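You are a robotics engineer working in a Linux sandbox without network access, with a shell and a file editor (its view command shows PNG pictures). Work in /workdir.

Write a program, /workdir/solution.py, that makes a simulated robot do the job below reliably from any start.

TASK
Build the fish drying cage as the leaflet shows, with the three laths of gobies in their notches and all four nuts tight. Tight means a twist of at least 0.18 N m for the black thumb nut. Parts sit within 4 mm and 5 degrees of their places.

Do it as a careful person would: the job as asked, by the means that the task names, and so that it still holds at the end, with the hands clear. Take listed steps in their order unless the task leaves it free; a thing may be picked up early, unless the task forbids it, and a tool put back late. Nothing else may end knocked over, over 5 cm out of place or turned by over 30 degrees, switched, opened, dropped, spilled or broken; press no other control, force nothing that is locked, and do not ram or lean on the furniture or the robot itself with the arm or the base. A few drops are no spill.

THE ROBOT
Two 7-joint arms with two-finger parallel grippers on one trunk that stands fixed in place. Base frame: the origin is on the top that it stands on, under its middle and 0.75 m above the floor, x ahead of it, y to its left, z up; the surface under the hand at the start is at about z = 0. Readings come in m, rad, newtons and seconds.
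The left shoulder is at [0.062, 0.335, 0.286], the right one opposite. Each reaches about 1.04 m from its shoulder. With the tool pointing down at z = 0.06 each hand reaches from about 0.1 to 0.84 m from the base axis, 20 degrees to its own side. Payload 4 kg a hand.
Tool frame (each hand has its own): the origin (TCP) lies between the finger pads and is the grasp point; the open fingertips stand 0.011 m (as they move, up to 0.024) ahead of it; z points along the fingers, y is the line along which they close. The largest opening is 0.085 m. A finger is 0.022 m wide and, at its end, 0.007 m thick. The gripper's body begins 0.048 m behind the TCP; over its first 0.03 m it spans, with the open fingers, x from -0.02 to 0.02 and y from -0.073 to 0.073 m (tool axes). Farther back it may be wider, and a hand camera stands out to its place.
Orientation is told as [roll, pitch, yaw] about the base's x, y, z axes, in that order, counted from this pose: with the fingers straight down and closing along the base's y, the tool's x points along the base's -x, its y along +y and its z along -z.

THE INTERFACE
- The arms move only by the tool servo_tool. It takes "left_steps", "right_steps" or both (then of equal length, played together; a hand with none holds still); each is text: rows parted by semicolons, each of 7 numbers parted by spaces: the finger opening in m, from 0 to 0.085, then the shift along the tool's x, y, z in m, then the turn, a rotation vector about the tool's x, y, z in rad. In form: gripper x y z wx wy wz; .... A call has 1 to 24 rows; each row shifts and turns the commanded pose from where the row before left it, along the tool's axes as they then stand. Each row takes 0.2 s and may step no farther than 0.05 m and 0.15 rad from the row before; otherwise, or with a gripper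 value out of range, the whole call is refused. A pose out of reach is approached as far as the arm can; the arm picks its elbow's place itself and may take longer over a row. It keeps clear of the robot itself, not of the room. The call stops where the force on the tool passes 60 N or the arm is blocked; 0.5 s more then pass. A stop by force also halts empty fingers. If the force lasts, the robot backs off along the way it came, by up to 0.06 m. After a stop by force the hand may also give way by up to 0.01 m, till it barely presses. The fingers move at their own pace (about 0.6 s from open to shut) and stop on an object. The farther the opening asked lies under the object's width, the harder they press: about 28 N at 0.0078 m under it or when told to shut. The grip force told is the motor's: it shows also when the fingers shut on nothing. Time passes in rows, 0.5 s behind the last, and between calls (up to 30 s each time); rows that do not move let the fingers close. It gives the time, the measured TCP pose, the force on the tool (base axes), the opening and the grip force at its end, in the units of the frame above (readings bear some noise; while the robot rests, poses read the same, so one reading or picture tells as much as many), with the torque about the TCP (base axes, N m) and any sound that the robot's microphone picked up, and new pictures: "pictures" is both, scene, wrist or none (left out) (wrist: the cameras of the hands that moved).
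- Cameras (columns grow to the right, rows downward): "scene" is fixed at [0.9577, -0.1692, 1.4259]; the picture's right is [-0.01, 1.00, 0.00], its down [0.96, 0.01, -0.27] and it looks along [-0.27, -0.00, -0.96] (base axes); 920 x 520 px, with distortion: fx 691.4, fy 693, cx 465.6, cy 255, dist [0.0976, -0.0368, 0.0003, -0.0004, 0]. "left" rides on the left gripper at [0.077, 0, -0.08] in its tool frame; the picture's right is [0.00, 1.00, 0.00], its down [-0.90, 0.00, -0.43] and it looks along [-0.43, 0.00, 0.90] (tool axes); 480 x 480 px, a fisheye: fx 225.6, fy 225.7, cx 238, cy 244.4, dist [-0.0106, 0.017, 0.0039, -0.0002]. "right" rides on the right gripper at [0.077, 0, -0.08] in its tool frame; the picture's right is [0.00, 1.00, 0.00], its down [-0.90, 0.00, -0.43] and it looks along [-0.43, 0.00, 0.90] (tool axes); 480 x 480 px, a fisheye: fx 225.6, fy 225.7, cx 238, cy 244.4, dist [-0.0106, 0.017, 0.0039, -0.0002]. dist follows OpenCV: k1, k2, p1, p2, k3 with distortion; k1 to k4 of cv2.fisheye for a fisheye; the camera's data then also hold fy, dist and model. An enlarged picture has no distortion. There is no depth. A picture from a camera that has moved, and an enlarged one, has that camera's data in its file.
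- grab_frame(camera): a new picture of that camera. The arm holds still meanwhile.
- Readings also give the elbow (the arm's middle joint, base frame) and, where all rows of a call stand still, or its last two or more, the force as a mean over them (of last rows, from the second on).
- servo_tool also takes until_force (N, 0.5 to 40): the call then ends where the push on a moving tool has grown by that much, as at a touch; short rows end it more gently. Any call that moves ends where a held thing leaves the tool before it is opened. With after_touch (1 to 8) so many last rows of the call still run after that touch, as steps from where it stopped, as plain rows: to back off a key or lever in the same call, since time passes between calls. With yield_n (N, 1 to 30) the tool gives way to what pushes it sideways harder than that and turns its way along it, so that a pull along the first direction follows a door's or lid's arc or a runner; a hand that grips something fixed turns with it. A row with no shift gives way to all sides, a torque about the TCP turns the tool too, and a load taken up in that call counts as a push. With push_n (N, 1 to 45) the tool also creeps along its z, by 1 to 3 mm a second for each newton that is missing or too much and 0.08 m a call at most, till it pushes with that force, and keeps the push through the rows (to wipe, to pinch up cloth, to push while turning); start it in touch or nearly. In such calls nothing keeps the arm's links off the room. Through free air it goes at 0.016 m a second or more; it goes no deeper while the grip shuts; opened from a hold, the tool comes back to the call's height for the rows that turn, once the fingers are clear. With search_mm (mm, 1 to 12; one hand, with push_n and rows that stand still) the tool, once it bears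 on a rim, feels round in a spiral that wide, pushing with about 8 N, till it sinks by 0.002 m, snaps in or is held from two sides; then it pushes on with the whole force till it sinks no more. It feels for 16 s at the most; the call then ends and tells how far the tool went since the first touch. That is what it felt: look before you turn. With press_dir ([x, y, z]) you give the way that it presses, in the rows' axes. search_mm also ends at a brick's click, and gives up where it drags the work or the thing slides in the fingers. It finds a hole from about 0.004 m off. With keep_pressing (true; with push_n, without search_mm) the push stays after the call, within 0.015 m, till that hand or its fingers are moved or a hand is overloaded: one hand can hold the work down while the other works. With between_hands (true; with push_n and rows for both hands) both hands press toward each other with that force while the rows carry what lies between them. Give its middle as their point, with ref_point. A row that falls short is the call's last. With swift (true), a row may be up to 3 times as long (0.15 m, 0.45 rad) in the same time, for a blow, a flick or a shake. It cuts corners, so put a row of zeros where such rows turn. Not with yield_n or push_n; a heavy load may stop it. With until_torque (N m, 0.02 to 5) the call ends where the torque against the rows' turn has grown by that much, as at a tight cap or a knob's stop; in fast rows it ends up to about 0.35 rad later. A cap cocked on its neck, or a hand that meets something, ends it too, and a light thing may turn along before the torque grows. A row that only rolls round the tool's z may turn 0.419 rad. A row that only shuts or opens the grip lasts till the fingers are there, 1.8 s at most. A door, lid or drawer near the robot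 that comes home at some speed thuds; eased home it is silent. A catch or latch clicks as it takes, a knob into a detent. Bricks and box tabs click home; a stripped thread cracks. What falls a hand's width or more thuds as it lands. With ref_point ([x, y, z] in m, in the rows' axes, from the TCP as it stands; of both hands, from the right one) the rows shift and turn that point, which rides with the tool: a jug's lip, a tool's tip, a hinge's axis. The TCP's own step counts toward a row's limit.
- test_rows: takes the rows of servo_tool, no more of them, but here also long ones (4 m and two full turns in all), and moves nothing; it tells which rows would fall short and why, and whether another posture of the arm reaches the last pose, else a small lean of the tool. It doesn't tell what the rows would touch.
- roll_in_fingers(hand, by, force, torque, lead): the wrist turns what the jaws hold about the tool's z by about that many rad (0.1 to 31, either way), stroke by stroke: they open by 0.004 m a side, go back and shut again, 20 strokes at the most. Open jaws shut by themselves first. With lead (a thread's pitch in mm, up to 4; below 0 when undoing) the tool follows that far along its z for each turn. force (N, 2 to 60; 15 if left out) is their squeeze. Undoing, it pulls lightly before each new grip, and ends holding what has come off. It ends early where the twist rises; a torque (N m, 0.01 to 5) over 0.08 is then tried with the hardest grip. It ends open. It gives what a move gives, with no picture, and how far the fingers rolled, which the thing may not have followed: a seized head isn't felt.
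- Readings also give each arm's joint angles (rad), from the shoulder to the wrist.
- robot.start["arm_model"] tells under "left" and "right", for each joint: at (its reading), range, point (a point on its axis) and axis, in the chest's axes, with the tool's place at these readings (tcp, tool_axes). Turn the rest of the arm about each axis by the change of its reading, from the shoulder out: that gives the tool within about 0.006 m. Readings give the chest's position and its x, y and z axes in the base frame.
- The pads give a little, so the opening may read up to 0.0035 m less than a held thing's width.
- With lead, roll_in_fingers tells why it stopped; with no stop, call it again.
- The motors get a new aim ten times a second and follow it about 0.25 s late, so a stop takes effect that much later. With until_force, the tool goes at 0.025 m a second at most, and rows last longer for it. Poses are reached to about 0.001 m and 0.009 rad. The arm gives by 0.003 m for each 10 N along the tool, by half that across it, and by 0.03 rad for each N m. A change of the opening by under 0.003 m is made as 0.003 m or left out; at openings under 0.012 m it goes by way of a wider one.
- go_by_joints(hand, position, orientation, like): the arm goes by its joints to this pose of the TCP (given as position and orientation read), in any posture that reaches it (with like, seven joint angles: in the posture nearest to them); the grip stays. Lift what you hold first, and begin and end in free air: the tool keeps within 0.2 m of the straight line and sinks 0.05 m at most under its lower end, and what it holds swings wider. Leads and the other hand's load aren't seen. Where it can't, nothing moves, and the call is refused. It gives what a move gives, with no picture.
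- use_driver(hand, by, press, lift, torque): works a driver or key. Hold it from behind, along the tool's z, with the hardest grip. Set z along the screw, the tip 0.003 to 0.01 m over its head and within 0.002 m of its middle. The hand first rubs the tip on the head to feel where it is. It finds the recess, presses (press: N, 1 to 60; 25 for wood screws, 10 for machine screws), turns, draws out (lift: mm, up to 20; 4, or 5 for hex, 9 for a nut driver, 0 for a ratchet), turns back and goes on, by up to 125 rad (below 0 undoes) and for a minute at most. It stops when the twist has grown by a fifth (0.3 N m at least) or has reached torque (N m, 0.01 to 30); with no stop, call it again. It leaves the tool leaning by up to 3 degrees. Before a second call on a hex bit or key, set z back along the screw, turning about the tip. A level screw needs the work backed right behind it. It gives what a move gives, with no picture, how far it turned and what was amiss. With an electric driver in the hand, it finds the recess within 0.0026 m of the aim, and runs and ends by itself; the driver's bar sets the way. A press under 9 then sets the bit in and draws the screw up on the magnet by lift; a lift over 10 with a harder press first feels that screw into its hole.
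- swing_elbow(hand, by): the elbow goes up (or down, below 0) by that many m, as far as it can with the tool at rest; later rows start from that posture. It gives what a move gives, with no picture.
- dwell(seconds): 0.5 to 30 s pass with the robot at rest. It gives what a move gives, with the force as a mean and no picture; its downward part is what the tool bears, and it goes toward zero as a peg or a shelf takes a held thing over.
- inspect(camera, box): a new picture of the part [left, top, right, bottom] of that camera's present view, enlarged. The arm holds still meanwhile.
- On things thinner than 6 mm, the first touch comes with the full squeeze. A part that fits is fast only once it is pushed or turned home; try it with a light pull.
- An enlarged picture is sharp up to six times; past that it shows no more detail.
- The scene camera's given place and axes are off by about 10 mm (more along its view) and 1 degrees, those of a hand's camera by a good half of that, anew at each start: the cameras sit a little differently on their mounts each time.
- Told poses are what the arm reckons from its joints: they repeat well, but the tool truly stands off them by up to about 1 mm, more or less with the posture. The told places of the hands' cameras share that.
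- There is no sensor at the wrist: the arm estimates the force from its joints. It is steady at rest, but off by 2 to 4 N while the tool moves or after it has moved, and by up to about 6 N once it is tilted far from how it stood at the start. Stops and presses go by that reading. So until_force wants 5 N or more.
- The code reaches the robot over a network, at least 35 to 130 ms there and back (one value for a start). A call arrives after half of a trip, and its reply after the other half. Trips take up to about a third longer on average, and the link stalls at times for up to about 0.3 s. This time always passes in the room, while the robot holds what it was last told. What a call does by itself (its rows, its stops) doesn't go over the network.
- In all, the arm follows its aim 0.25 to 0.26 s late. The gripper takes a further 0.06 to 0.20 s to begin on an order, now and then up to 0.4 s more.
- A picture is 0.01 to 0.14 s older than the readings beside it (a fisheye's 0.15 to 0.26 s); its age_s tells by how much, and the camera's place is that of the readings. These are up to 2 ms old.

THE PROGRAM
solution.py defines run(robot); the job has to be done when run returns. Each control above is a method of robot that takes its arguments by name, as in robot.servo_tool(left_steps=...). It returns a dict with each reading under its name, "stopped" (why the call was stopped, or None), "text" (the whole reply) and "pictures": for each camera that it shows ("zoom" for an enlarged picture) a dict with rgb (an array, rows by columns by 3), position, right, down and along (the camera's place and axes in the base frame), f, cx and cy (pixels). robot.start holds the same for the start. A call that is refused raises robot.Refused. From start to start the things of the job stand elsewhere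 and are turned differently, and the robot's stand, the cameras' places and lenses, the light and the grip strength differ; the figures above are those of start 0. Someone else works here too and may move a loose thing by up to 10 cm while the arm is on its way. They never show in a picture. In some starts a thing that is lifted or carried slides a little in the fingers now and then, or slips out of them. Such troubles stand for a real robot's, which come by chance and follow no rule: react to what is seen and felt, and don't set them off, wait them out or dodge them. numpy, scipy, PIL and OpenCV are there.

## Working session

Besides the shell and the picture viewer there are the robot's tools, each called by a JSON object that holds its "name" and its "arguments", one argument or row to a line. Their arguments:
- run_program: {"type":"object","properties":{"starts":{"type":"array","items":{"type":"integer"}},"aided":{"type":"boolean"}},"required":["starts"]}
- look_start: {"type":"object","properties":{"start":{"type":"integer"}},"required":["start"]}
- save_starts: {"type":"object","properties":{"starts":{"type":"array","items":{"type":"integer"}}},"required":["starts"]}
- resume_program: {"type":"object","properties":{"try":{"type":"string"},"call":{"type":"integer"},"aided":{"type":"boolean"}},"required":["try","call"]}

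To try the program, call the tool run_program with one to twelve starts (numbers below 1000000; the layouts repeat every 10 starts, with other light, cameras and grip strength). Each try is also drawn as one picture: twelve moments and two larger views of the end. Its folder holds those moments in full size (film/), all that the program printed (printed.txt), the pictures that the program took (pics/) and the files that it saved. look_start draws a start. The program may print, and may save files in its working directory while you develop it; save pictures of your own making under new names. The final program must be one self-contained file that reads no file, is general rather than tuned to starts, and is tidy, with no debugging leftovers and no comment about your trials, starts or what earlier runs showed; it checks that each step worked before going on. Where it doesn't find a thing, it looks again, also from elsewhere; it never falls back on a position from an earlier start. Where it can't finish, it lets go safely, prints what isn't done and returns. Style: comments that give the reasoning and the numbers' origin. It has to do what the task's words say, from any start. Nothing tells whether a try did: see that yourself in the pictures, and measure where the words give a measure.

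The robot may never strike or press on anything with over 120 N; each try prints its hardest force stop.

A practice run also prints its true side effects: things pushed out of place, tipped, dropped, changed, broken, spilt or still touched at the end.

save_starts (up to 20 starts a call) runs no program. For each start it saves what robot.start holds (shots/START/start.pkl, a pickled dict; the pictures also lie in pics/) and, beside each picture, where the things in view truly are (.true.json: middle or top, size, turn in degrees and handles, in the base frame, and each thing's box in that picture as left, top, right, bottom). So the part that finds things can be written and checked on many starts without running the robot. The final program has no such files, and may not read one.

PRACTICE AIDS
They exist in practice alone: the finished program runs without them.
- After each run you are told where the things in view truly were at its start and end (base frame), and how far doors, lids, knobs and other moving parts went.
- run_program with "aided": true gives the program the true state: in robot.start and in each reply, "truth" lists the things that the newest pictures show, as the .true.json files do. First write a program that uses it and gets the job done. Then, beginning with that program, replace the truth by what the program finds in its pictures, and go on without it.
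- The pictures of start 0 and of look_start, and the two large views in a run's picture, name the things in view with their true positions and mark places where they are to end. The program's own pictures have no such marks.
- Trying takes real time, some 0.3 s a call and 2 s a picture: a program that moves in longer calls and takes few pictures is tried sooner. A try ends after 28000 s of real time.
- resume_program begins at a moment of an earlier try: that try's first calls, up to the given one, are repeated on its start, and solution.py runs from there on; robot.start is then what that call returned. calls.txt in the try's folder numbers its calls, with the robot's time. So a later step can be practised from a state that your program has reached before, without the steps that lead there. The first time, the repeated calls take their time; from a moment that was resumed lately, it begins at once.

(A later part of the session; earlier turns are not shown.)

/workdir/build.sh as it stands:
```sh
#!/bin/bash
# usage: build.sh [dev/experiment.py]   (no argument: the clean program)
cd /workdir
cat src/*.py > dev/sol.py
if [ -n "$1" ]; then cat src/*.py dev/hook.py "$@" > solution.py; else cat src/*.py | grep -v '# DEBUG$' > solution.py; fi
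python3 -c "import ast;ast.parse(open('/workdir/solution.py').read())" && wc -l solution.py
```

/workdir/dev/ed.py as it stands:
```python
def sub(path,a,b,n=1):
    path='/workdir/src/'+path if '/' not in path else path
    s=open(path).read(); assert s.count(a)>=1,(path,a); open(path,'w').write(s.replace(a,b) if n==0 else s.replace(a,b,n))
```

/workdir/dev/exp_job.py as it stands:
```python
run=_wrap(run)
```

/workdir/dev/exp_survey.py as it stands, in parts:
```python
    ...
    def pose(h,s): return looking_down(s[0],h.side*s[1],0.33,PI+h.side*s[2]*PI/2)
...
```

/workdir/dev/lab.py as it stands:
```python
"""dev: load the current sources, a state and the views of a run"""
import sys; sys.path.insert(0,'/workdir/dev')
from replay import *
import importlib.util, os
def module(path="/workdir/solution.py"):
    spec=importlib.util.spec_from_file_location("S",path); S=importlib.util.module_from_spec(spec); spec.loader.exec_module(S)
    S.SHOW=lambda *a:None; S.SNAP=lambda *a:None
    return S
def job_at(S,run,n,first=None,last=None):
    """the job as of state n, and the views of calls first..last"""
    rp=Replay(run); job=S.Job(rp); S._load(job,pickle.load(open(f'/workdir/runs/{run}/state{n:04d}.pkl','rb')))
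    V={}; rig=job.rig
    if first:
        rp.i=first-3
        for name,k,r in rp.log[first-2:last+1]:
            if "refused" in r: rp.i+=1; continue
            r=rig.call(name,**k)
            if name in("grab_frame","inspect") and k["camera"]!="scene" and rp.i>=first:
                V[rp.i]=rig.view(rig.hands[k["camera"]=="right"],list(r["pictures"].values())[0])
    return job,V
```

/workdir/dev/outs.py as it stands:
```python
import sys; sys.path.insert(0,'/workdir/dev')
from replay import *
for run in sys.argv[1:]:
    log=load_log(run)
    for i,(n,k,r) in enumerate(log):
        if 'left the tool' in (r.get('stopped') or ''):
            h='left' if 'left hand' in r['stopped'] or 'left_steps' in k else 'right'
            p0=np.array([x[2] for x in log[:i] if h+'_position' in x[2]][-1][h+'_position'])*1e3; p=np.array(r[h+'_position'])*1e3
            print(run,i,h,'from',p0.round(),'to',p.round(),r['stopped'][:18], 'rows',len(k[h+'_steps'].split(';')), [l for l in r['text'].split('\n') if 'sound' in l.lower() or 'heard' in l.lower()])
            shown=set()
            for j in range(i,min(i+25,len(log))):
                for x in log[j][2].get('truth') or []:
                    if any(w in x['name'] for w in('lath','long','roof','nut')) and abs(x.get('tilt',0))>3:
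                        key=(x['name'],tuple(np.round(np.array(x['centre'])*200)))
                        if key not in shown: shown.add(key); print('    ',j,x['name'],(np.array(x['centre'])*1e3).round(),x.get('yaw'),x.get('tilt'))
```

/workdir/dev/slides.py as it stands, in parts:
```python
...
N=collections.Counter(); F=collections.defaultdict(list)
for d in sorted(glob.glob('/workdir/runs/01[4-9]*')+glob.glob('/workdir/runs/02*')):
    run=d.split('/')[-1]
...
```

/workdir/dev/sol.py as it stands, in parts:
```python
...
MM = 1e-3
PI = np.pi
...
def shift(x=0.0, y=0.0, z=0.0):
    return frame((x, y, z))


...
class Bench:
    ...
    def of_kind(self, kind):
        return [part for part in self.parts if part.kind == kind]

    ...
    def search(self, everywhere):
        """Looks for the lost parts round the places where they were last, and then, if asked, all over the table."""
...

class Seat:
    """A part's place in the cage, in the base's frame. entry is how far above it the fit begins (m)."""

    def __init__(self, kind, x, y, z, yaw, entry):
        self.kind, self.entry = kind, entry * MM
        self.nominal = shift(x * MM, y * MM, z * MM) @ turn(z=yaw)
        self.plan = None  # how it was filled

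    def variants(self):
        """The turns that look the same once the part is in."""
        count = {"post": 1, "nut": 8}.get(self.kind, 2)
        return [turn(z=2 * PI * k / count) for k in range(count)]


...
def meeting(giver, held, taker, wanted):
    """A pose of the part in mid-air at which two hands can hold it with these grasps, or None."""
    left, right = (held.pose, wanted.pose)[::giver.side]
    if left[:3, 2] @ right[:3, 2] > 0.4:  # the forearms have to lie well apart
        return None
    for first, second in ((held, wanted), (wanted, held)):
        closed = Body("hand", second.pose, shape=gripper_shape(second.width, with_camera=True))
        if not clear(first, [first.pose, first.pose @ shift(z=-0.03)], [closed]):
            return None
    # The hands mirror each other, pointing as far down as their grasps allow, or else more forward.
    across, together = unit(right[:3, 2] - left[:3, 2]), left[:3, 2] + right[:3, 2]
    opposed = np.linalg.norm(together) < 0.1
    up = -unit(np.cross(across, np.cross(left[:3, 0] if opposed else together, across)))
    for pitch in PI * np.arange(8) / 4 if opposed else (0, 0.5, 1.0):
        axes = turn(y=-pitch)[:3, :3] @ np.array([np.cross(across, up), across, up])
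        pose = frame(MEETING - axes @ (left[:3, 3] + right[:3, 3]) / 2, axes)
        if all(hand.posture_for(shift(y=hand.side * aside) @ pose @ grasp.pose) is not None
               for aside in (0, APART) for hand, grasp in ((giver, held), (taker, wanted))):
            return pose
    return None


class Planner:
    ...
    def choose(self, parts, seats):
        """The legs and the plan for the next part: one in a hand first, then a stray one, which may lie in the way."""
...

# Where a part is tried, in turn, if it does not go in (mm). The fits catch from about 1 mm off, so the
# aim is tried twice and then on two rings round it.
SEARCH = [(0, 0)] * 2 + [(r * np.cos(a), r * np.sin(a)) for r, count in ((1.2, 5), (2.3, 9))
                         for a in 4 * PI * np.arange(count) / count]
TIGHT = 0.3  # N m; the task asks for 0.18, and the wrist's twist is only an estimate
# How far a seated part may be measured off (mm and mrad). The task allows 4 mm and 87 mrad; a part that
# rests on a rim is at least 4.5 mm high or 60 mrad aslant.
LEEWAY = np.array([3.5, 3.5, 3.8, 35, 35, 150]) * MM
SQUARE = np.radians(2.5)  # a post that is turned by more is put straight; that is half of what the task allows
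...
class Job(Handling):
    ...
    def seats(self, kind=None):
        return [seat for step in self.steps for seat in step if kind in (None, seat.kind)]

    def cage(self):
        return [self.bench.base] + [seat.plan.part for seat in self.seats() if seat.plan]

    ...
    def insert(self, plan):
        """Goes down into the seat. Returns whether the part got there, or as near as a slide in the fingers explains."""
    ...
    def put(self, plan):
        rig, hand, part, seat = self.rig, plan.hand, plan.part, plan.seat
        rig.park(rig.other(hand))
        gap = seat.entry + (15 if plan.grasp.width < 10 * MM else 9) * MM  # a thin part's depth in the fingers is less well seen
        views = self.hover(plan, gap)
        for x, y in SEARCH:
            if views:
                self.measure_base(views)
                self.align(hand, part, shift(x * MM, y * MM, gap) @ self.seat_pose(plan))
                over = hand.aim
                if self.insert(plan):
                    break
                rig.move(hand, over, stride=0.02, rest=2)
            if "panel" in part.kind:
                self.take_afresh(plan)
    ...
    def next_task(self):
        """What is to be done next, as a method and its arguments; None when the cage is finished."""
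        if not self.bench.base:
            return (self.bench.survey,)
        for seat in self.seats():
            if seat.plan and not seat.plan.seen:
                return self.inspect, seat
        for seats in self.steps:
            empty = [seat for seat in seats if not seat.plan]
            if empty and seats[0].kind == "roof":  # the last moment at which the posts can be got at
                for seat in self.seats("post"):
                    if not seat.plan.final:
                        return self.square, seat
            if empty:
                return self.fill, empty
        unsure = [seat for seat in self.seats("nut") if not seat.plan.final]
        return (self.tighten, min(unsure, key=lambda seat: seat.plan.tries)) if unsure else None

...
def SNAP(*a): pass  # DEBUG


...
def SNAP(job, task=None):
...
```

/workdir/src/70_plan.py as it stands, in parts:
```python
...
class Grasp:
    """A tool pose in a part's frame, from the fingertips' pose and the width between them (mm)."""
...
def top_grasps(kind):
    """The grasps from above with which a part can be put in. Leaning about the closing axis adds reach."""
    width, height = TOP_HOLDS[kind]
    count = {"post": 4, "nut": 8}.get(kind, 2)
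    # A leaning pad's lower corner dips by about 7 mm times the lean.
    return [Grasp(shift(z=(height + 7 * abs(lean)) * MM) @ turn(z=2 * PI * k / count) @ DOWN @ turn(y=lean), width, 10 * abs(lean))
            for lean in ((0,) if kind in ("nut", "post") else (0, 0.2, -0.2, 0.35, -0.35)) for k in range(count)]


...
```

```bash
cd /workdir; cat > /tmp/e4.py <<'EOF'
import sys; sys.path.insert(0,'/workdir/dev')
from ed import sub
f='70_plan.py'
sub(f,'''        self.plan = None  # how it was filled
''','''        self.plan, self.offsets = None, itertools.cycle(SEARCH)  # how it was filled, and where it is tried next
''')
sub(f,'''class Seat:
''','''# Where a part is tried, in turn, if it does not go in (mm). The fits catch from about 1 mm off, so the
# aim is tried twice and then on two rings round it.
SEARCH = [(0, 0)] * 2 + [(r * np.cos(a), r * np.sin(a)) for r, count in ((1.2, 5), (2.3, 9))
                         for a in 4 * PI * np.arange(count) / count]


class Seat:
''')
sub(f,'''    if left[:3, 2] @ right[:3, 2] > 0.4:  # the forearms have to lie well apart
''','''    if wanted.by_touch or left[:3, 2] @ right[:3, 2] > 0.4:  # the forearms have to lie well apart
''')
f='80_job.py'
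sub(f,'''# Where a part is tried, in turn, if it does not go in (mm). The fits catch from about 1 mm off, so the
# aim is tried twice and then on two rings round it.
SEARCH = [(0, 0)] * 2 + [(r * np.cos(a), r * np.sin(a)) for r, count in ((1.2, 5), (2.3, 9))
                         for a in 4 * PI * np.arange(count) / count]
''','')
sub(f,'''        for x, y in SEARCH:
''','''        # A lath that has shifted along the pads is best hung in its rack again and taken anew.
        for x, y in itertools.islice(seat.offsets, 3 if part.kind == "lath" else len(SEARCH)):
''')
sub(f,'''        if not self.bench.base:
            return
        self.bench.search(''','''        if not self.bench.base:
            return
        SNAP(self, (self.recover,))  # DEBUG
        self.bench.search(''')
EOF
python3 /tmp/e4.py; ./build.sh dev/exp_job.py; cat src/*.py dev/hook.py > dev/sol.py; cd dev; cat > t19.py <<'EOF'
# do the nominal plans survive the deeper grips?
from lab import *
import re
S=module("/workdir/dev/sol.py"); np.set_printoptions(precision=0,suppress=True,linewidth=200)
for run in sys.argv[1:]:
    out=[]
    for l in open(f'/workdir/runs/{run}/notes.txt'):
        m=re.match(r'== state (\d+) .* fill',l)
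        if not m: continue
        job,_=job_at(S,run,int(m.group(1))); seats=job.next_task()[1]
        if not isinstance(seats,list) or seats[0].kind in('post','nut','roof'): continue
        legs,plan=job.planner.choose([p for p in job.bench.of_kind(seats[0].kind) if p not in job.cage()],seats)
        out.append(f"{seats[0].kind[:2]}:{plan and plan.hand.name[0]}{len(legs)} {plan and round(np.degrees(np.arccos(-plan.grasp.pose[2,2])))}")
    print(run,out)
EOF
python3 t19.py 018_start72 018_start73 018_start75 018_start79 018_start76
```

```text
2321 solution.py
018_start72 ['sh:r1 0', 'sh:r1 0', 'lo:r1 0', 'lo:r1 0', 'la:l1 0', 'la:l1 0', 'la:l1 0']
018_start73 ['sh:r1 0', 'sh:r1 0', 'lo:r1 0', 'lo:r1 0', 'la:l1 0', 'la:r1 11', 'la:l1 11']
018_start75 ['sh:r1 0', 'sh:r1 0', 'lo:r1 0', 'lo:r1 0', 'la:l1 0', 'la:l1 11', 'la:r1 20']
018_start79 ['sh:r1 0', 'sh:r1 0', 'lo:r1 0', 'lo:r1 0', 'la:l1 0', 'la:r1 11', 'la:l1 11']
018_start76 ['sh:r1 0', 'sh:r1 0', 'lo:r1 0', 'lo:r1 0', 'la:l1 0', 'la:l1 0', 'la:l1 0']
```

```bash
cd /workdir; python3 - <<'EOF'
import sys; sys.path.insert(0,'/workdir/dev')
from ed import sub
f='70_plan.py'
sub(f,'''    # A leaning pad's lower corner dips by about 7 mm times the lean.
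    return [Grasp(shift(z=(height + 7 * abs(lean)) * MM)''','''    # A leaning pad's lower corner dips by half its width times the lean.
    return [Grasp(shift(z=(height + 11 * abs(lean)) * MM)''')
EOF
./build.sh dev/exp_job.py
```

```text
2321 solution.py
```

{"name": "run_program", "arguments": {
  "starts": [24,28,31,32,63,64,90,99,81,40,49,52],
  "aided": true
}}

```text
start 24: the program ran to its end; ended at 1986 s after 1018 calls; force stops 0; side effects: none; picture: runs/020_start24/film.png
truly, at the start (base frame, m): grooved post middle [0.608, -0.28, 0.076], turned 90.0 degrees; grooved post middle [0.608, -0.21, 0.076], turned 180.0 degrees; grooved post middle [0.608, -0.14, 0.076], turned 90.0 degrees; grooved post middle [0.608, -0.07, 0.076], turned 180.0 degrees; long gauze panel middle [0.423, -0.465, 0.074], turned 90.0 degrees; long gauze panel middle [0.498, -0.465, 0.074], turned 90.0 degrees; short gauze panel middle [0.572, -0.445, 0.075], turned 90.0 degrees; short gauze panel middle [0.647, -0.445, 0.075], turned 90.0 degrees; lath of gobies middle [0.675, 0.11, 0.07], turned 180.0 degrees; lath of gobies middle [0.63, 0.11, 0.07], turned 180.0 degrees; lath of gobies middle [0.585, 0.11, 0.07], turned 180.0 degrees; cage roof middle [0.46, 0.11, 0.025], turned 90.0 degrees; black thumb nut middle [0.67, -0.28, 0.016], turned 90.0 degrees; black thumb nut middle [0.67, -0.21, 0.016], turned 90.0 degrees; black thumb nut middle [0.67, -0.14, 0.016], turned 90.0 degrees; black thumb nut middle [0.67, -0.07, 0.016], turned 90.0 degrees
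truly, at the end (base frame, m): grooved post middle [0.54, -0.274, 0.095], turned 91.0 degrees; grooved post middle [0.538, -0.074, 0.095], turned 179.0 degrees; grooved post middle [0.41, -0.274, 0.095], turned 0.0 degrees; grooved post middle [0.408, -0.075, 0.095], turned -89.0 degrees; long gauze panel middle [0.41, -0.175, 0.095], turned -89.0 degrees; long gauze panel middle [0.538, -0.174, 0.095], turned -89.0 degrees; short gauze panel middle [0.473, -0.074, 0.095], turned -179.0 degrees; short gauze panel middle [0.475, -0.274, 0.095], turned -179.0 degrees; lath of gobies middle [0.475, -0.229, 0.107], turned 91.0 degrees; lath of gobies middle [0.474, -0.173, 0.107], turned 90.0 degrees; lath of gobies middle [0.473, -0.119, 0.107], turned -89.0 degrees; cage roof middle [0.475, -0.174, 0.179], turned 91.0 degrees; black thumb nut middle [0.409, -0.075, 0.18], turned -120.0 degrees; black thumb nut middle [0.41, -0.275, 0.18], turned 40.0 degrees; black thumb nut middle [0.54, -0.274, 0.18], turned 64.0 degrees; black thumb nut middle [0.539, -0.074, 0.18], turned 58.0 degrees
Setback: the nut is not where it was
The cage is built and all four nuts are tight.
real s 2992 cpu 235 {'servo_tool': 910, 'go_by_joints': 8, 'grab_frame': 328, 'inspect': 218, 'roll_in_fingers': 1025, 'swing_elbow': 8} calls 1019

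start 28: the program ran to its end; ended at 1977 s after 985 calls; force stops 0; side effects: none; picture: runs/020_start28/film.png
truly, at the start (base frame, m): grooved post middle [0.608, -0.28, 0.076], turned 90.0 degrees; grooved post middle [0.608, -0.21, 0.076], turned 180.0 degrees; grooved post middle [0.608, -0.14, 0.076], turned 90.0 degrees; grooved post middle [0.608, -0.07, 0.076], turned 180.0 degrees; long gauze panel middle [0.423, -0.465, 0.074], turned 90.0 degrees; long gauze panel middle [0.498, -0.465, 0.074], turned 90.0 degrees; short gauze panel middle [0.572, -0.445, 0.075], turned 90.0 degrees; short gauze panel middle [0.647, -0.445, 0.075], turned 90.0 degrees; lath of gobies middle [0.675, 0.11, 0.07], turned 180.0 degrees; lath of gobies middle [0.63, 0.11, 0.07], turned 180.0 degrees; lath of gobies middle [0.585, 0.11, 0.07], turned 180.0 degrees; cage roof middle [0.46, 0.11, 0.025], turned 90.0 degrees; black thumb nut middle [0.67, -0.28, 0.016], turned 90.0 degrees; black thumb nut middle [0.67, -0.21, 0.016], turned 90.0 degrees; black thumb nut middle [0.67, -0.14, 0.016], turned 90.0 degrees; black thumb nut middle [0.67, -0.07, 0.016], turned 90.0 degrees
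truly, at the end (base frame, m): grooved post middle [0.537, -0.275, 0.095], turned 90.0 degrees; grooved post middle [0.539, -0.076, 0.095], turned 178.0 degrees; grooved post middle [0.407, -0.274, 0.095], turned 0.0 degrees; grooved post middle [0.409, -0.074, 0.095], turned -91.0 degrees; long gauze panel middle [0.408, -0.174, 0.095], turned -90.0 degrees; long gauze panel middle [0.537, -0.175, 0.095], turned -90.0 degrees; short gauze panel middle [0.473, -0.075, 0.095], turned 180.0 degrees; short gauze panel middle [0.472, -0.274, 0.095], turned 180.0 degrees; lath of gobies middle [0.471, -0.229, 0.107], turned 89.0 degrees; lath of gobies middle [0.472, -0.175, 0.107], turned -90.0 degrees; lath of gobies middle [0.473, -0.121, 0.107], turned -90.0 degrees; cage roof middle [0.473, -0.174, 0.179], turned 90.0 degrees; black thumb nut middle [0.538, -0.275, 0.18], turned 10.0 degrees; black thumb nut middle [0.409, -0.074, 0.18], turned 54.0 degrees; black thumb nut middle [0.408, -0.274, 0.18], turned -171.0 degrees; black thumb nut middle [0.539, -0.075, 0.18], turned -74.0 degrees
The cage is built and all four nuts are tight.
real s 3096 cpu 223 {'servo_tool': 868, 'go_by_joints': 9, 'grab_frame': 351, 'inspect': 232, 'roll_in_fingers': 1119, 'swing_elbow': 1} calls 986

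start 31: the program ran to its end; ended at 1919 s after 925 calls; force stops 0; side effects: none; picture: runs/020_start31/film.png
truly, at the start (base frame, m): grooved post middle [0.608, -0.08, 0.076], turned 90.0 degrees; grooved post middle [0.608, -0.01, 0.076], turned 180.0 degrees; grooved post middle [0.608, 0.06, 0.076], turned 90.0 degrees; grooved post middle [0.608, 0.13, 0.076], turned 180.0 degrees; long gauze panel middle [0.424, -0.265, 0.074], turned 90.0 degrees; long gauze panel middle [0.499, -0.265, 0.074], turned 90.0 degrees; short gauze panel middle [0.572, -0.245, 0.075], turned 90.0 degrees; short gauze panel middle [0.647, -0.245, 0.075], turned 90.0 degrees; lath of gobies middle [0.675, 0.31, 0.07], turned 180.0 degrees; lath of gobies middle [0.63, 0.31, 0.07], turned 180.0 degrees; lath of gobies middle [0.585, 0.31, 0.07], turned 180.0 degrees; cage roof middle [0.46, 0.31, 0.025], turned 90.0 degrees; black thumb nut middle [0.67, -0.08, 0.016], turned 90.0 degrees; black thumb nut middle [0.67, -0.01, 0.016], turned 90.0 degrees; black thumb nut middle [0.67, 0.06, 0.016], turned 90.0 degrees; black thumb nut middle [0.67, 0.13, 0.016], turned 90.0 degrees
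truly, at the end (base frame, m): grooved post middle [0.537, -0.076, 0.095], turned 90.0 degrees; grooved post middle [0.407, -0.077, 0.095], turned 0.0 degrees; grooved post middle [0.534, 0.124, 0.095], turned -178.0 degrees; long gauze panel middle [0.535, 0.024, 0.095], turned 91.0 degrees; short gauze panel middle [0.471, -0.077, 0.095], turned 1.0 degrees; short gauze panel middle [0.469, 0.123, 0.095], turned 1.0 degrees; lath of gobies middle [0.471, -0.032, 0.107], turned -89.0 degrees; lath of gobies middle [0.469, 0.022, 0.107], turned -89.0 degrees; lath of gobies middle [0.469, 0.077, 0.107], turned -89.0 degrees; cage roof middle [0.471, 0.023, 0.179], turned 90.0 degrees; black thumb nut middle [0.407, -0.076, 0.18], turned 108.0 degrees; black thumb nut middle [0.537, -0.075, 0.18], turned 58.0 degrees; black thumb nut middle [0.535, 0.125, 0.18], turned -6.0 degrees; black thumb nut middle [0.405, 0.124, 0.18], turned -169.0 degrees; scrap tray middle [0.565, -0.645, 0.014], turned 90.0 degrees; fish drying cage leaflet middle [0.247, 0.331, 0.133], turned 93.0 degrees
The cage is built and all four nuts are tight.
real s 2884 cpu 200 {'servo_tool': 867, 'go_by_joints': 8, 'grab_frame': 297, 'inspect': 190, 'roll_in_fingers': 1040, 'swing_elbow': 1} calls 926

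start 32: the program ran to its end; ended at 1894 s after 912 calls; force stops 0; side effects: none; picture: runs/020_start32/film.png
truly, at the start (base frame, m): grooved post middle [0.608, -0.08, 0.076], turned 90.0 degrees; grooved post middle [0.608, -0.01, 0.076], turned 180.0 degrees; grooved post middle [0.608, 0.06, 0.076], turned 90.0 degrees; grooved post middle [0.608, 0.13, 0.076], turned 180.0 degrees; long gauze panel middle [0.424, -0.265, 0.074], turned 90.0 degrees; long gauze panel middle [0.499, -0.265, 0.074], turned 90.0 degrees; short gauze panel middle [0.572, -0.245, 0.075], turned 90.0 degrees; short gauze panel middle [0.647, -0.245, 0.075], turned 90.0 degrees; lath of gobies middle [0.675, 0.31, 0.07], turned 180.0 degrees; lath of gobies middle [0.63, 0.31, 0.07], turned 180.0 degrees; lath of gobies middle [0.585, 0.31, 0.07], turned 180.0 degrees; cage roof middle [0.46, 0.31, 0.025], turned 90.0 degrees; black thumb nut middle [0.67, -0.08, 0.016], turned 90.0 degrees; black thumb nut middle [0.67, -0.01, 0.016], turned 90.0 degrees; black thumb nut middle [0.67, 0.06, 0.016], turned 90.0 degrees; black thumb nut middle [0.67, 0.13, 0.016], turned 90.0 degrees
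truly, at the end (base frame, m): grooved post middle [0.535, -0.075, 0.095], turned 92.0 degrees; grooved post middle [0.406, -0.074, 0.095], turned 0.0 degrees; grooved post middle [0.536, 0.125, 0.095], turned -179.0 degrees; long gauze panel middle [0.535, 0.025, 0.095], turned 90.0 degrees; short gauze panel middle [0.47, 0.125, 0.095], turned 0.0 degrees; short gauze panel middle [0.471, -0.074, 0.095], turned 0.0 degrees; lath of gobies middle [0.469, 0.026, 0.107], turned -90.0 degrees; lath of gobies middle [0.468, -0.029, 0.107], turned -90.0 degrees; cage roof middle [0.471, 0.026, 0.179], turned 90.0 degrees; black thumb nut middle [0.406, -0.074, 0.18], turned 53.0 degrees; black thumb nut middle [0.536, -0.075, 0.18], turned -96.0 degrees; black thumb nut middle [0.406, 0.126, 0.18], turned -159.0 degrees; black thumb nut middle [0.536, 0.125, 0.18], turned -27.0 degrees; scrap tray middle [0.565, -0.645, 0.014], turned 90.0 degrees; hand seamer leaflet middle [0.291, -0.875, 0.133], turned 90.0 degrees; fish drying cage leaflet middle [0.236, 0.261, 0.133], turned 85.0 degrees
The cage is built and all four nuts are tight.
real s 2937 cpu 204 {'servo_tool': 854, 'go_by_joints': 8, 'grab_frame': 297, 'inspect': 202, 'swing_elbow': 2, 'roll_in_fingers': 1086} calls 913

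start 63: the program ran to its end; ended at 2001 s after 1061 calls; force stops 0; side effects: none; picture: runs/020_start63/film.png
truly, at the start (base frame, m): grooved post middle [0.608, -0.28, 0.076], turned 90.0 degrees; grooved post middle [0.608, -0.21, 0.076], turned 180.0 degrees; grooved post middle [0.608, -0.14, 0.076], turned 90.0 degrees; grooved post middle [0.608, -0.07, 0.076], turned 180.0 degrees; long gauze panel middle [0.424, -0.465, 0.074], turned 90.0 degrees; long gauze panel middle [0.499, -0.465, 0.074], turned 90.0 degrees; short gauze panel middle [0.572, -0.445, 0.075], turned 90.0 degrees; short gauze panel middle [0.647, -0.445, 0.075], turned 90.0 degrees; lath of gobies middle [0.675, 0.11, 0.07], turned 180.0 degrees; lath of gobies middle [0.63, 0.11, 0.07], turned 180.0 degrees; lath of gobies middle [0.585, 0.11, 0.07], turned 180.0 degrees; cage roof middle [0.46, 0.11, 0.025], turned 90.0 degrees; black thumb nut middle [0.67, -0.28, 0.016], turned 90.0 degrees; black thumb nut middle [0.67, -0.21, 0.016], turned 90.0 degrees; black thumb nut middle [0.67, -0.14, 0.016], turned 90.0 degrees; black thumb nut middle [0.67, -0.07, 0.016], turned 90.0 degrees
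truly, at the end (base frame, m): grooved post middle [0.538, -0.274, 0.095], turned 91.0 degrees; grooved post middle [0.537, -0.075, 0.095], turned 180.0 degrees; grooved post middle [0.409, -0.275, 0.095], turned 3.0 degrees; grooved post middle [0.407, -0.075, 0.095], turned -90.0 degrees; long gauze panel middle [0.407, -0.175, 0.095], turned -90.0 degrees; long gauze panel middle [0.537, -0.174, 0.095], turned -90.0 degrees; short gauze panel middle [0.472, -0.074, 0.095], turned -180.0 degrees; short gauze panel middle [0.473, -0.274, 0.095], turned 180.0 degrees; lath of gobies middle [0.472, -0.175, 0.107], turned -89.0 degrees; lath of gobies middle [0.472, -0.228, 0.107], turned 90.0 degrees; lath of gobies middle [0.472, -0.12, 0.107], turned -90.0 degrees; cage roof middle [0.472, -0.174, 0.179], turned 90.0 degrees; black thumb nut middle [0.538, -0.274, 0.18], turned 59.0 degrees; black thumb nut middle [0.407, -0.075, 0.18], turned 80.0 degrees; black thumb nut middle [0.408, -0.275, 0.18], turned 16.0 degrees; black thumb nut middle [0.537, -0.074, 0.18], turned 52.0 degrees
The cage is built and all four nuts are tight.
real s 3136 cpu 230 {'servo_tool': 973, 'go_by_joints': 9, 'grab_frame': 331, 'inspect': 215, 'roll_in_fingers': 1117, 'swing_elbow': 3} calls 1062

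start 64: the program ran to its end; ended at 2051 s after 1049 calls; force stops 0; side effects: none; picture: runs/020_start64/film.png
truly, at the start (base frame, m): grooved post middle [0.608, -0.28, 0.076], turned 90.0 degrees; grooved post middle [0.608, -0.21, 0.076], turned 180.0 degrees; grooved post middle [0.608, -0.14, 0.076], turned 90.0 degrees; grooved post middle [0.608, -0.07, 0.076], turned 180.0 degrees; long gauze panel middle [0.423, -0.465, 0.074], turned 90.0 degrees; long gauze panel middle [0.498, -0.465, 0.074], turned 90.0 degrees; short gauze panel middle [0.572, -0.445, 0.075], turned 90.0 degrees; short gauze panel middle [0.647, -0.445, 0.075], turned 90.0 degrees; lath of gobies middle [0.675, 0.11, 0.07], turned 180.0 degrees; lath of gobies middle [0.63, 0.11, 0.07], turned 180.0 degrees; lath of gobies middle [0.585, 0.11, 0.07], turned 180.0 degrees; cage roof middle [0.46, 0.11, 0.025], turned 90.0 degrees; black thumb nut middle [0.67, -0.28, 0.016], turned 90.0 degrees; black thumb nut middle [0.67, -0.21, 0.016], turned 90.0 degrees; black thumb nut middle [0.67, -0.14, 0.016], turned 90.0 degrees; black thumb nut middle [0.67, -0.07, 0.016], turned 90.0 degrees
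truly, at the end (base frame, m): grooved post middle [0.536, -0.276, 0.095], turned 89.0 degrees; grooved post middle [0.408, -0.074, 0.095], turned -93.0 degrees; grooved post middle [0.405, -0.274, 0.095], turned -1.0 degrees; grooved post middle [0.538, -0.076, 0.095], turned 177.0 degrees; long gauze panel middle [0.406, -0.175, 0.095], turned -91.0 degrees; long gauze panel middle [0.536, -0.176, 0.095], turned -91.0 degrees; short gauze panel middle [0.472, -0.075, 0.095], turned 180.0 degrees; short gauze panel middle [0.471, -0.275, 0.095], turned 180.0 degrees; lath of gobies middle [0.472, -0.176, 0.107], turned -91.0 degrees; lath of gobies middle [0.472, -0.23, 0.107], turned 89.0 degrees; lath of gobies middle [0.472, -0.122, 0.107], turned -91.0 degrees; cage roof middle [0.472, -0.175, 0.179], turned 89.0 degrees; black thumb nut middle [0.536, -0.275, 0.18], turned -147.0 degrees; black thumb nut middle [0.406, -0.274, 0.18], turned -167.0 degrees; black thumb nut middle [0.538, -0.075, 0.18], turned 53.0 degrees; black thumb nut middle [0.408, -0.074, 0.18], turned -7.0 degrees
The cage is built and all four nuts are tight.
real s 3138 cpu 221 {'servo_tool': 936, 'go_by_joints': 8, 'grab_frame': 391, 'inspect': 228, 'roll_in_fingers': 1100, 'swing_elbow': 1} calls 1050

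start 90: the program ran to its end; ended at 1979 s after 903 calls; force stops 0; side effects: none; picture: runs/020_start90/film.png
truly, at the start (base frame, m): grooved post middle [0.608, -0.28, 0.076], turned 90.0 degrees; grooved post middle [0.608, -0.21, 0.076], turned 180.0 degrees; grooved post middle [0.608, -0.14, 0.076], turned 90.0 degrees; grooved post middle [0.608, -0.07, 0.076], turned 180.0 degrees; long gauze panel middle [0.423, -0.465, 0.074], turned 90.0 degrees; long gauze panel middle [0.498, -0.465, 0.074], turned 90.0 degrees; short gauze panel middle [0.572, -0.445, 0.075], turned 90.0 degrees; short gauze panel middle [0.647, -0.445, 0.075], turned 90.0 degrees; lath of gobies middle [0.675, 0.11, 0.07], turned 180.0 degrees; lath of gobies middle [0.63, 0.11, 0.07], turned 180.0 degrees; lath of gobies middle [0.585, 0.11, 0.07], turned 180.0 degrees; cage roof middle [0.46, 0.11, 0.025], turned 90.0 degrees; black thumb nut middle [0.67, -0.28, 0.016], turned 90.0 degrees; black thumb nut middle [0.67, -0.21, 0.016], turned 90.0 degrees; black thumb nut middle [0.67, -0.14, 0.016], turned 90.0 degrees; black thumb nut middle [0.67, -0.07, 0.016], turned 90.0 degrees
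truly, at the end (base frame, m): grooved post middle [0.536, -0.275, 0.095], turned 91.0 degrees; grooved post middle [0.538, -0.076, 0.095], turned 178.0 degrees; grooved post middle [0.406, -0.275, 0.095], turned 0.0 degrees; grooved post middle [0.407, -0.075, 0.095], turned -90.0 degrees; long gauze panel middle [0.406, -0.175, 0.095], turned -90.0 degrees; long gauze panel middle [0.536, -0.175, 0.095], turned -90.0 degrees; short gauze panel middle [0.472, -0.075, 0.095], turned 180.0 degrees; short gauze panel middle [0.471, -0.275, 0.095], turned 180.0 degrees; lath of gobies middle [0.471, -0.176, 0.107], turned -90.0 degrees; lath of gobies middle [0.47, -0.23, 0.107], turned 89.0 degrees; lath of gobies middle [0.472, -0.121, 0.107], turned -90.0 degrees; cage roof middle [0.471, -0.175, 0.179], turned 90.0 degrees; black thumb nut middle [0.537, -0.276, 0.18], turned 55.0 degrees; black thumb nut middle [0.407, -0.275, 0.18], turned 52.0 degrees; black thumb nut middle [0.538, -0.076, 0.18], turned 108.0 degrees; black thumb nut middle [0.408, -0.075, 0.18], turned 174.0 degrees
Setback: the lath slipped out of the left hand
The cage is built and all four nuts are tight.
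real s 2906 cpu 232 {'servo_tool': 846, 'go_by_joints': 8, 'grab_frame': 300, 'inspect': 214, 'roll_in_fingers': 1005, 'swing_elbow': 1} calls 904

start 99: the program ran to its end; ended at 2369 s after 1162 calls; force stops 0; side effects: none; picture: runs/020_start99/film.png
truly, at the start (base frame, m): grooved post middle [0.608, -0.28, 0.076], turned 90.0 degrees; grooved post middle [0.608, -0.21, 0.076], turned 180.0 degrees; grooved post middle [0.608, -0.14, 0.076], turned 90.0 degrees; grooved post middle [0.608, -0.07, 0.076], turned 180.0 degrees; long gauze panel middle [0.424, -0.465, 0.074], turned 90.0 degrees; long gauze panel middle [0.499, -0.465, 0.074], turned 90.0 degrees; short gauze panel middle [0.572, -0.445, 0.075], turned 90.0 degrees; short gauze panel middle [0.647, -0.445, 0.075], turned 90.0 degrees; lath of gobies middle [0.675, 0.11, 0.07], turned 180.0 degrees; lath of gobies middle [0.63, 0.11, 0.07], turned 180.0 degrees; lath of gobies middle [0.585, 0.11, 0.07], turned 180.0 degrees; cage roof middle [0.46, 0.11, 0.025], turned 90.0 degrees; black thumb nut middle [0.67, -0.28, 0.016], turned 90.0 degrees; black thumb nut middle [0.67, -0.21, 0.016], turned 90.0 degrees; black thumb nut middle [0.67, -0.14, 0.016], turned 90.0 degrees; black thumb nut middle [0.67, -0.07, 0.016], turned 90.0 degrees
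truly, at the end (base frame, m): grooved post middle [0.539, -0.275, 0.095], turned 91.0 degrees; grooved post middle [0.539, -0.075, 0.095], turned 179.0 degrees; grooved post middle [0.409, -0.274, 0.095], turned 0.0 degrees; grooved post middle [0.409, -0.075, 0.095], turned -91.0 degrees; long gauze panel middle [0.539, -0.175, 0.095], turned -90.0 degrees; long gauze panel middle [0.409, -0.175, 0.095], turned -90.0 degrees; short gauze panel middle [0.474, -0.075, 0.095], turned 180.0 degrees; short gauze panel middle [0.474, -0.274, 0.095], turned 180.0 degrees; lath of gobies middle [0.474, -0.23, 0.107], turned 90.0 degrees; lath of gobies middle [0.474, -0.174, 0.107], turned 90.0 degrees; lath of gobies middle [0.474, -0.12, 0.107], turned -90.0 degrees; cage roof middle [0.474, -0.176, 0.179], turned 90.0 degrees; black thumb nut middle [0.597, -0.124, 0.016], turned 37.0 degrees; black thumb nut middle [0.539, -0.075, 0.18], turned 116.0 degrees; black thumb nut middle [0.409, -0.075, 0.18], turned 42.0 degrees; black thumb nut middle [0.539, -0.275, 0.18], turned 180.0 degrees
Setback: the nut slipped out of the right hand
Setback: no hand can bring a nut to its place
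Setback: no hand can bring a nut to its place
Setback: no hand can bring a nut to its place
Setback: no hand can bring a nut to its place
Setback: no hand can bring a nut to its place
Setback: no hand can bring a nut to its place
Setback: no hand can bring a nut to its place
Not done: a nut is missing; a nut is not known to be tight; a nut is not known to be tight; a nut is not known to be tight
real s 3368 cpu 368 {'servo_tool': 1142, 'go_by_joints': 9, 'grab_frame': 383, 'inspect': 276, 'roll_in_fingers': 924} calls 1163

start 81: the program ran to its end; ended at 2082 s after 901 calls; force stops 0; side effects: none; picture: runs/020_start81/film.png
truly, at the start (base frame, m): grooved post middle [0.608, -0.08, 0.076], turned 90.0 degrees; grooved post middle [0.608, -0.01, 0.076], turned 180.0 degrees; grooved post middle [0.608, 0.06, 0.076], turned 90.0 degrees; grooved post middle [0.608, 0.13, 0.076], turned 180.0 degrees; long gauze panel middle [0.424, -0.265, 0.074], turned 90.0 degrees; long gauze panel middle [0.499, -0.265, 0.074], turned 90.0 degrees; short gauze panel middle [0.572, -0.245, 0.075], turned 90.0 degrees; short gauze panel middle [0.647, -0.245, 0.075], turned 90.0 degrees; lath of gobies middle [0.675, 0.31, 0.07], turned 180.0 degrees; lath of gobies middle [0.63, 0.31, 0.07], turned 180.0 degrees; lath of gobies middle [0.585, 0.31, 0.07], turned 180.0 degrees; cage roof middle [0.46, 0.31, 0.025], turned 90.0 degrees; black thumb nut middle [0.67, -0.08, 0.016], turned 90.0 degrees; black thumb nut middle [0.67, -0.01, 0.016], turned 90.0 degrees; black thumb nut middle [0.67, 0.06, 0.016], turned 90.0 degrees; black thumb nut middle [0.67, 0.13, 0.016], turned 90.0 degrees
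truly, at the end (base frame, m): grooved post middle [0.537, -0.075, 0.095], turned 89.0 degrees; grooved post middle [0.407, -0.074, 0.095], turned 0.0 degrees; grooved post middle [0.537, 0.126, 0.095], turned -180.0 degrees; long gauze panel middle [0.536, 0.026, 0.095], turned 90.0 degrees; short gauze panel middle [0.471, 0.126, 0.095], turned 0.0 degrees; short gauze panel middle [0.471, -0.074, 0.095], turned 0.0 degrees; lath of gobies middle [0.471, 0.026, 0.107], turned -89.0 degrees; lath of gobies middle [0.47, -0.03, 0.107], turned -90.0 degrees; cage roof middle [0.471, 0.024, 0.179], turned 90.0 degrees; black thumb nut middle [0.407, -0.075, 0.18], turned 66.0 degrees; black thumb nut middle [0.537, -0.075, 0.18], turned 30.0 degrees; black thumb nut middle [0.537, 0.125, 0.18], turned -120.0 degrees; black thumb nut middle [0.407, 0.125, 0.18], turned 18.0 degrees; scrap tray middle [0.565, -0.645, 0.014], turned 90.0 degrees; fish drying cage leaflet middle [0.247, 0.331, 0.133], turned 93.0 degrees; hand seamer leaflet middle [0.291, -0.875, 0.133], turned 90.0 degrees
The cage is built and all four nuts are tight.
real s 3049 cpu 204 {'servo_tool': 822, 'go_by_joints': 8, 'grab_frame': 285, 'inspect': 193, 'roll_in_fingers': 1288, 'swing_elbow': 3} calls 902

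start 40: the program ran to its end; ended at 1888 s after 917 calls; force stops 0; side effects: none; picture: runs/020_start40/film.png
truly, at the start (base frame, m): grooved post middle [0.608, -0.28, 0.076], turned 90.0 degrees; grooved post middle [0.608, -0.21, 0.076], turned 180.0 degrees; grooved post middle [0.608, -0.14, 0.076], turned 90.0 degrees; grooved post middle [0.608, -0.07, 0.076], turned 180.0 degrees; long gauze panel middle [0.423, -0.465, 0.074], turned 90.0 degrees; long gauze panel middle [0.498, -0.465, 0.074], turned 90.0 degrees; short gauze panel middle [0.572, -0.445, 0.075], turned 90.0 degrees; short gauze panel middle [0.647, -0.445, 0.075], turned 90.0 degrees; lath of gobies middle [0.675, 0.11, 0.07], turned 180.0 degrees; lath of gobies middle [0.63, 0.11, 0.07], turned 180.0 degrees; lath of gobies middle [0.585, 0.11, 0.07], turned 180.0 degrees; cage roof middle [0.46, 0.11, 0.025], turned 90.0 degrees; black thumb nut middle [0.67, -0.28, 0.016], turned 90.0 degrees; black thumb nut middle [0.67, -0.21, 0.016], turned 90.0 degrees; black thumb nut middle [0.67, -0.14, 0.016], turned 90.0 degrees; black thumb nut middle [0.67, -0.07, 0.016], turned 90.0 degrees
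truly, at the end (base frame, m): grooved post middle [0.538, -0.275, 0.095], turned 90.0 degrees; grooved post middle [0.538, -0.075, 0.095], turned 179.0 degrees; grooved post middle [0.408, -0.275, 0.095], turned 0.0 degrees; grooved post middle [0.409, -0.074, 0.095], turned -89.0 degrees; long gauze panel middle [0.409, -0.175, 0.095], turned -90.0 degrees; long gauze panel middle [0.538, -0.176, 0.095], turned -90.0 degrees; short gauze panel middle [0.473, -0.075, 0.095], turned -180.0 degrees; short gauze panel middle [0.473, -0.275, 0.095], turned 180.0 degrees; lath of gobies middle [0.473, -0.174, 0.107], turned -90.0 degrees; lath of gobies middle [0.473, -0.23, 0.107], turned 90.0 degrees; lath of gobies middle [0.473, -0.121, 0.107], turned -90.0 degrees; cage roof middle [0.473, -0.174, 0.179], turned 90.0 degrees; black thumb nut middle [0.408, -0.074, 0.18], turned -121.0 degrees; black thumb nut middle [0.538, -0.075, 0.18], turned 88.0 degrees; black thumb nut middle [0.537, -0.275, 0.18], turned 7.0 degrees; black thumb nut middle [0.407, -0.274, 0.18], turned 6.0 degrees
Setback: the lath does not sit
The cage is built and all four nuts are tight.
real s 2814 cpu 207 {'servo_tool': 815, 'go_by_joints': 8, 'grab_frame': 290, 'inspect': 194, 'roll_in_fingers': 1037, 'swing_elbow': 1} calls 918

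start 49: the program ran to its end; ended at 2060 s after 1053 calls; force stops 0; side effects: none; picture: runs/020_start49/film.png
truly, at the start (base frame, m): grooved post middle [0.608, -0.28, 0.076], turned 90.0 degrees; grooved post middle [0.608, -0.21, 0.076], turned 180.0 degrees; grooved post middle [0.608, -0.14, 0.076], turned 90.0 degrees; grooved post middle [0.608, -0.07, 0.076], turned 180.0 degrees; long gauze panel middle [0.424, -0.465, 0.074], turned 90.0 degrees; long gauze panel middle [0.499, -0.465, 0.074], turned 90.0 degrees; short gauze panel middle [0.572, -0.445, 0.075], turned 90.0 degrees; short gauze panel middle [0.647, -0.445, 0.075], turned 90.0 degrees; lath of gobies middle [0.675, 0.11, 0.07], turned 180.0 degrees; lath of gobies middle [0.63, 0.11, 0.07], turned 180.0 degrees; lath of gobies middle [0.585, 0.11, 0.07], turned 180.0 degrees; cage roof middle [0.46, 0.11, 0.025], turned 90.0 degrees; black thumb nut middle [0.67, -0.28, 0.016], turned 90.0 degrees; black thumb nut middle [0.67, -0.21, 0.016], turned 90.0 degrees; black thumb nut middle [0.67, -0.14, 0.016], turned 90.0 degrees; black thumb nut middle [0.67, -0.07, 0.016], turned 90.0 degrees
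truly, at the end (base frame, m): grooved post middle [0.532, -0.275, 0.095], turned 87.0 degrees; grooved post middle [0.539, -0.075, 0.095], turned 178.0 degrees; grooved post middle [0.403, -0.27, 0.095], turned -3.0 degrees; grooved post middle [0.409, -0.071, 0.095], turned -92.0 degrees; long gauze panel middle [0.406, -0.171, 0.095], turned -92.0 degrees; long gauze panel middle [0.536, -0.175, 0.095], turned -92.0 degrees; short gauze panel middle [0.473, -0.072, 0.095], turned 178.0 degrees; short gauze panel middle [0.468, -0.272, 0.095], turned 178.0 degrees; lath of gobies middle [0.471, -0.173, 0.107], turned -92.0 degrees; lath of gobies middle [0.47, -0.228, 0.107], turned 88.0 degrees; lath of gobies middle [0.473, -0.119, 0.107], turned -92.0 degrees; cage roof middle [0.472, -0.173, 0.179], turned 88.0 degrees; black thumb nut middle [0.41, -0.071, 0.18], turned -107.0 degrees; black thumb nut middle [0.532, -0.276, 0.18], turned -140.0 degrees; black thumb nut middle [0.403, -0.271, 0.18], turned 49.0 degrees; black thumb nut middle [0.54, -0.076, 0.18], turned -155.0 degrees
The cage is built and all four nuts are tight.
real s 3157 cpu 227 {'servo_tool': 893, 'go_by_joints': 10, 'grab_frame': 399, 'inspect': 236, 'roll_in_fingers': 1140, 'swing_elbow': 1} calls 1054

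start 52: the program ran to its end; ended at 2151 s after 1042 calls; force stops 0; side effects: none; picture: runs/020_start52/film.png
truly, at the start (base frame, m): grooved post middle [0.608, -0.08, 0.076], turned 90.0 degrees; grooved post middle [0.608, -0.01, 0.076], turned 180.0 degrees; grooved post middle [0.608, 0.06, 0.076], turned 90.0 degrees; grooved post middle [0.608, 0.13, 0.076], turned 180.0 degrees; long gauze panel middle [0.424, -0.265, 0.074], turned 90.0 degrees; long gauze panel middle [0.499, -0.265, 0.074], turned 90.0 degrees; short gauze panel middle [0.572, -0.245, 0.075], turned 90.0 degrees; short gauze panel middle [0.647, -0.245, 0.075], turned 90.0 degrees; lath of gobies middle [0.675, 0.31, 0.07], turned 180.0 degrees; lath of gobies middle [0.63, 0.31, 0.07], turned 180.0 degrees; lath of gobies middle [0.585, 0.31, 0.07], turned 180.0 degrees; cage roof middle [0.46, 0.31, 0.025], turned 90.0 degrees; black thumb nut middle [0.67, -0.08, 0.016], turned 90.0 degrees; black thumb nut middle [0.67, -0.01, 0.016], turned 90.0 degrees; black thumb nut middle [0.67, 0.06, 0.016], turned 90.0 degrees; black thumb nut middle [0.67, 0.13, 0.016], turned 90.0 degrees
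truly, at the end (base frame, m): grooved post middle [0.538, -0.074, 0.095], turned 91.0 degrees; grooved post middle [0.408, -0.075, 0.095], turned 0.0 degrees; grooved post middle [0.537, 0.127, 0.095], turned -180.0 degrees; long gauze panel middle [0.537, 0.026, 0.095], turned 90.0 degrees; short gauze panel middle [0.473, -0.074, 0.095], turned 0.0 degrees; short gauze panel middle [0.471, 0.126, 0.095], turned 0.0 degrees; lath of gobies middle [0.472, 0.024, 0.107], turned -90.0 degrees; lath of gobies middle [0.473, -0.029, 0.107], turned -90.0 degrees; cage roof middle [0.473, 0.026, 0.179], turned 90.0 degrees; black thumb nut middle [0.408, -0.074, 0.18], turned 45.0 degrees; black thumb nut middle [0.538, -0.073, 0.18], turned -150.0 degrees; black thumb nut middle [0.407, 0.126, 0.18], turned -156.0 degrees; black thumb nut middle [0.537, 0.127, 0.18], turned -78.0 degrees; scrap tray middle [0.565, -0.645, 0.014], turned 90.0 degrees; hand seamer leaflet middle [0.291, -0.875, 0.133], turned 90.0 degrees; fish drying cage leaflet middle [0.239, 0.26, 0.133], turned 84.0 degrees
Setback: the short panel slipped out of the right hand
The cage is built and all four nuts are tight.
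real s 3247 cpu 261 {'servo_tool': 969, 'go_by_joints': 9, 'grab_frame': 359, 'inspect': 237, 'swing_elbow': 2, 'roll_in_fingers': 1140} calls 1043
```

```bash
cd /workdir/dev; sed -i "s|glob.glob('/workdir/runs/01\[4-9\]\*')+glob.glob('/workdir/runs/02\*')|glob.glob('/workdir/runs/'+sys.argv[1]+'*')|" slides.py; python3 slides.py 020; python3 outs.py 020_start90 020_start99 020_start52 | cut -c1-150 | grep -v "long gauze"; cat > summ.py <<'EOF'
import sys,glob,re,collections
# failed pecks, take_afresh, setbacks per start
for f in sorted(glob.glob('/workdir/runs/'+sys.argv[1]+'*/notes.txt')):
    kind=None; ev=[]; pecks=collections.Counter(); n=0
    for l in open(f):
        m=re.search(r'#(\d+) pick (.*?) (left|right)',l)
        if m: kind=m.group(2); n=m.group(1)
        if 'peck' in l: pecks[(kind,n)]+=1
        if 'stood at' in l: ev.append('afresh'+l.split()[0])
        if l.startswith('SETBACK'): ev.append(l.strip()[8:70])
    print(f.split('/')[-2][9:],[f"{k[0]}#{k[1]}x{v}" for k,v in pecks.items() if v>1],ev)
EOF
python3 summ.py 020 | cut -c1-330
```

```text
020 28 22 short 6@9s(p6); lath 6@8s(p10)
020 31 21 short 4@8s(p5)
020 32 22 long 5@29s(p7); long 10@7s(p8)
020 52 21 post 13@4s(p1); post 3@8s(p3); short 7@9s(p5); short OUT@4s(p6)
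020 63 25 short 17@4s(p5); long 3@16s(p9)
020 90 21 post 14@4s(p4); lath OUT@4s(p11)
020 99 16 nut OUT@6s(p13)
Counter({'black thumb nut': 92, 'grooved post': 56, 'lath of gobies': 38, 'long gauze panel': 28, 'short gauze panel': 25, 'cage roof': 12}) {'grooved post': array([20., 35., 44.]), 'short gauze panel': array([18., 33., 42.]), 'long gauze panel': array([19., 33., 42.]), 'lath of gobies': array([20., 35., 44.]), 'cage roof': array([20., 35., 44.]), 'black thumb nut': array([20., 35., 44.])}
020_start90 501 left from [674. 115. 125.] to [674. 115. 161.] stopped in row 9 ( rows 9 []
020_start99 661 right from [ 669. -279.   72.] to [543. -84. 259.] stopped in row 12  rows 15 ['heard: thud']
     661 black thumb nut [ 597. -123.   16.] 37.0 180
020_start52 293 left from [418. 580. 330.] to [418. 580. 330.] stopped in row 1 ( rows 1 []
24 ['nut#631x4', 'nut#845x7'] ['#744 the nut is not where it was']
28 ['nut#662x5', 'nut#786x2', 'nut#842x5'] []
31 ['long panel#363x2', 'nut#633x4', 'nut#745x4'] ['afresh#393']
32 ['long panel#373x2', 'nut#750x2'] ['afresh#407']
40 ['nut#799x2'] ['#528 the lath does not sit']
49 ['nut#620x7', 'nut#733x4', 'nut#806x10'] []
52 ['nut#740x2', 'nut#796x4', 'nut#868x7'] ['#292 the short panel slipped out of the right hand']
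63 ['long panel#379x3', 'lath#506x2', 'nut#750x5', 'nut#872x2', 'nut#919x4'] ['afresh#403', 'afresh#423']
64 ['nut#639x7', 'nut#753x2', 'nut#801x7', 'nut#913x4'] []
81 [] []
90 [] ['#501 the lath slipped out of the left hand']
99 ['post#127x3', 'nut#799x4'] ['#661 the nut slipped out of the right hand', '#860 no hand can bring a nut to its place', '#909 no hand can bring a nut to its place', '#959 no hand can bring a nut to its place', '#1009 no hand can bring a nut to its place', '#1059 no hand can bring a nut to its place', '#1109 no hand can bring 
```

```bash
cd /workdir/dev; grep "close \|== state" ../runs/020_start99/notes.txt | sed -n '/close/,$p' | head -4; python3 t18.py 020_start99:860 | cut -c1-420; python3 - <<'EOF'
from lab import *
S=module("/workdir/dev/sol.py"); job,_=job_at(S,'020_start99',860)
print(job.rig.hands[1].limits.T.round(2), job.rig.hands[1].pivots.round(3), job.rig.hands[1].tool_at_zero[:3,3])
EOF
```

```text
#695 close nut 0.78 (array([ 597.2, -124.3,   17.8]), 180)
== state 711 t 925.0 fill
== state 742 t 1143.5 inspect
== state 749 t 1153.1 fillTraceback (most recent call last):
  File "/workdir/dev/t18.py", line 5, in <module>
    run,n=a.split(':'); job,V=job_at(S,run if '_' in run else '019_start'+run,int(n)); b=job.bench; P=job.planner
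                              ~~~~~~^^^^^^^^^^^^^^^^^^^^^^^^^^^^^^^^^^^^^^^^^^^^^^^^^
  File "/workdir/dev/lab.py", line 11, in job_at
    rp=Replay(run); job=S.Job(rp); S._load(job,pickle.load(open(f'/workdir/runs/{run}/state{n:04d}.pkl','rb')))
                                   ^^^^^^^
AttributeError: module 'S' has no attribute '_load'
Traceback (most recent call last):
  File "<stdin>", line 2, in <module>
  File "/workdir/dev/lab.py", line 11, in job_at
    rp=Replay(run); job=S.Job(rp); S._load(job,pickle.load(open(f'/workdir/runs/{run}/state{n:04d}.pkl','rb')))
                                   ^^^^^^^
AttributeError: module 'S' has no attribute '_load'
```

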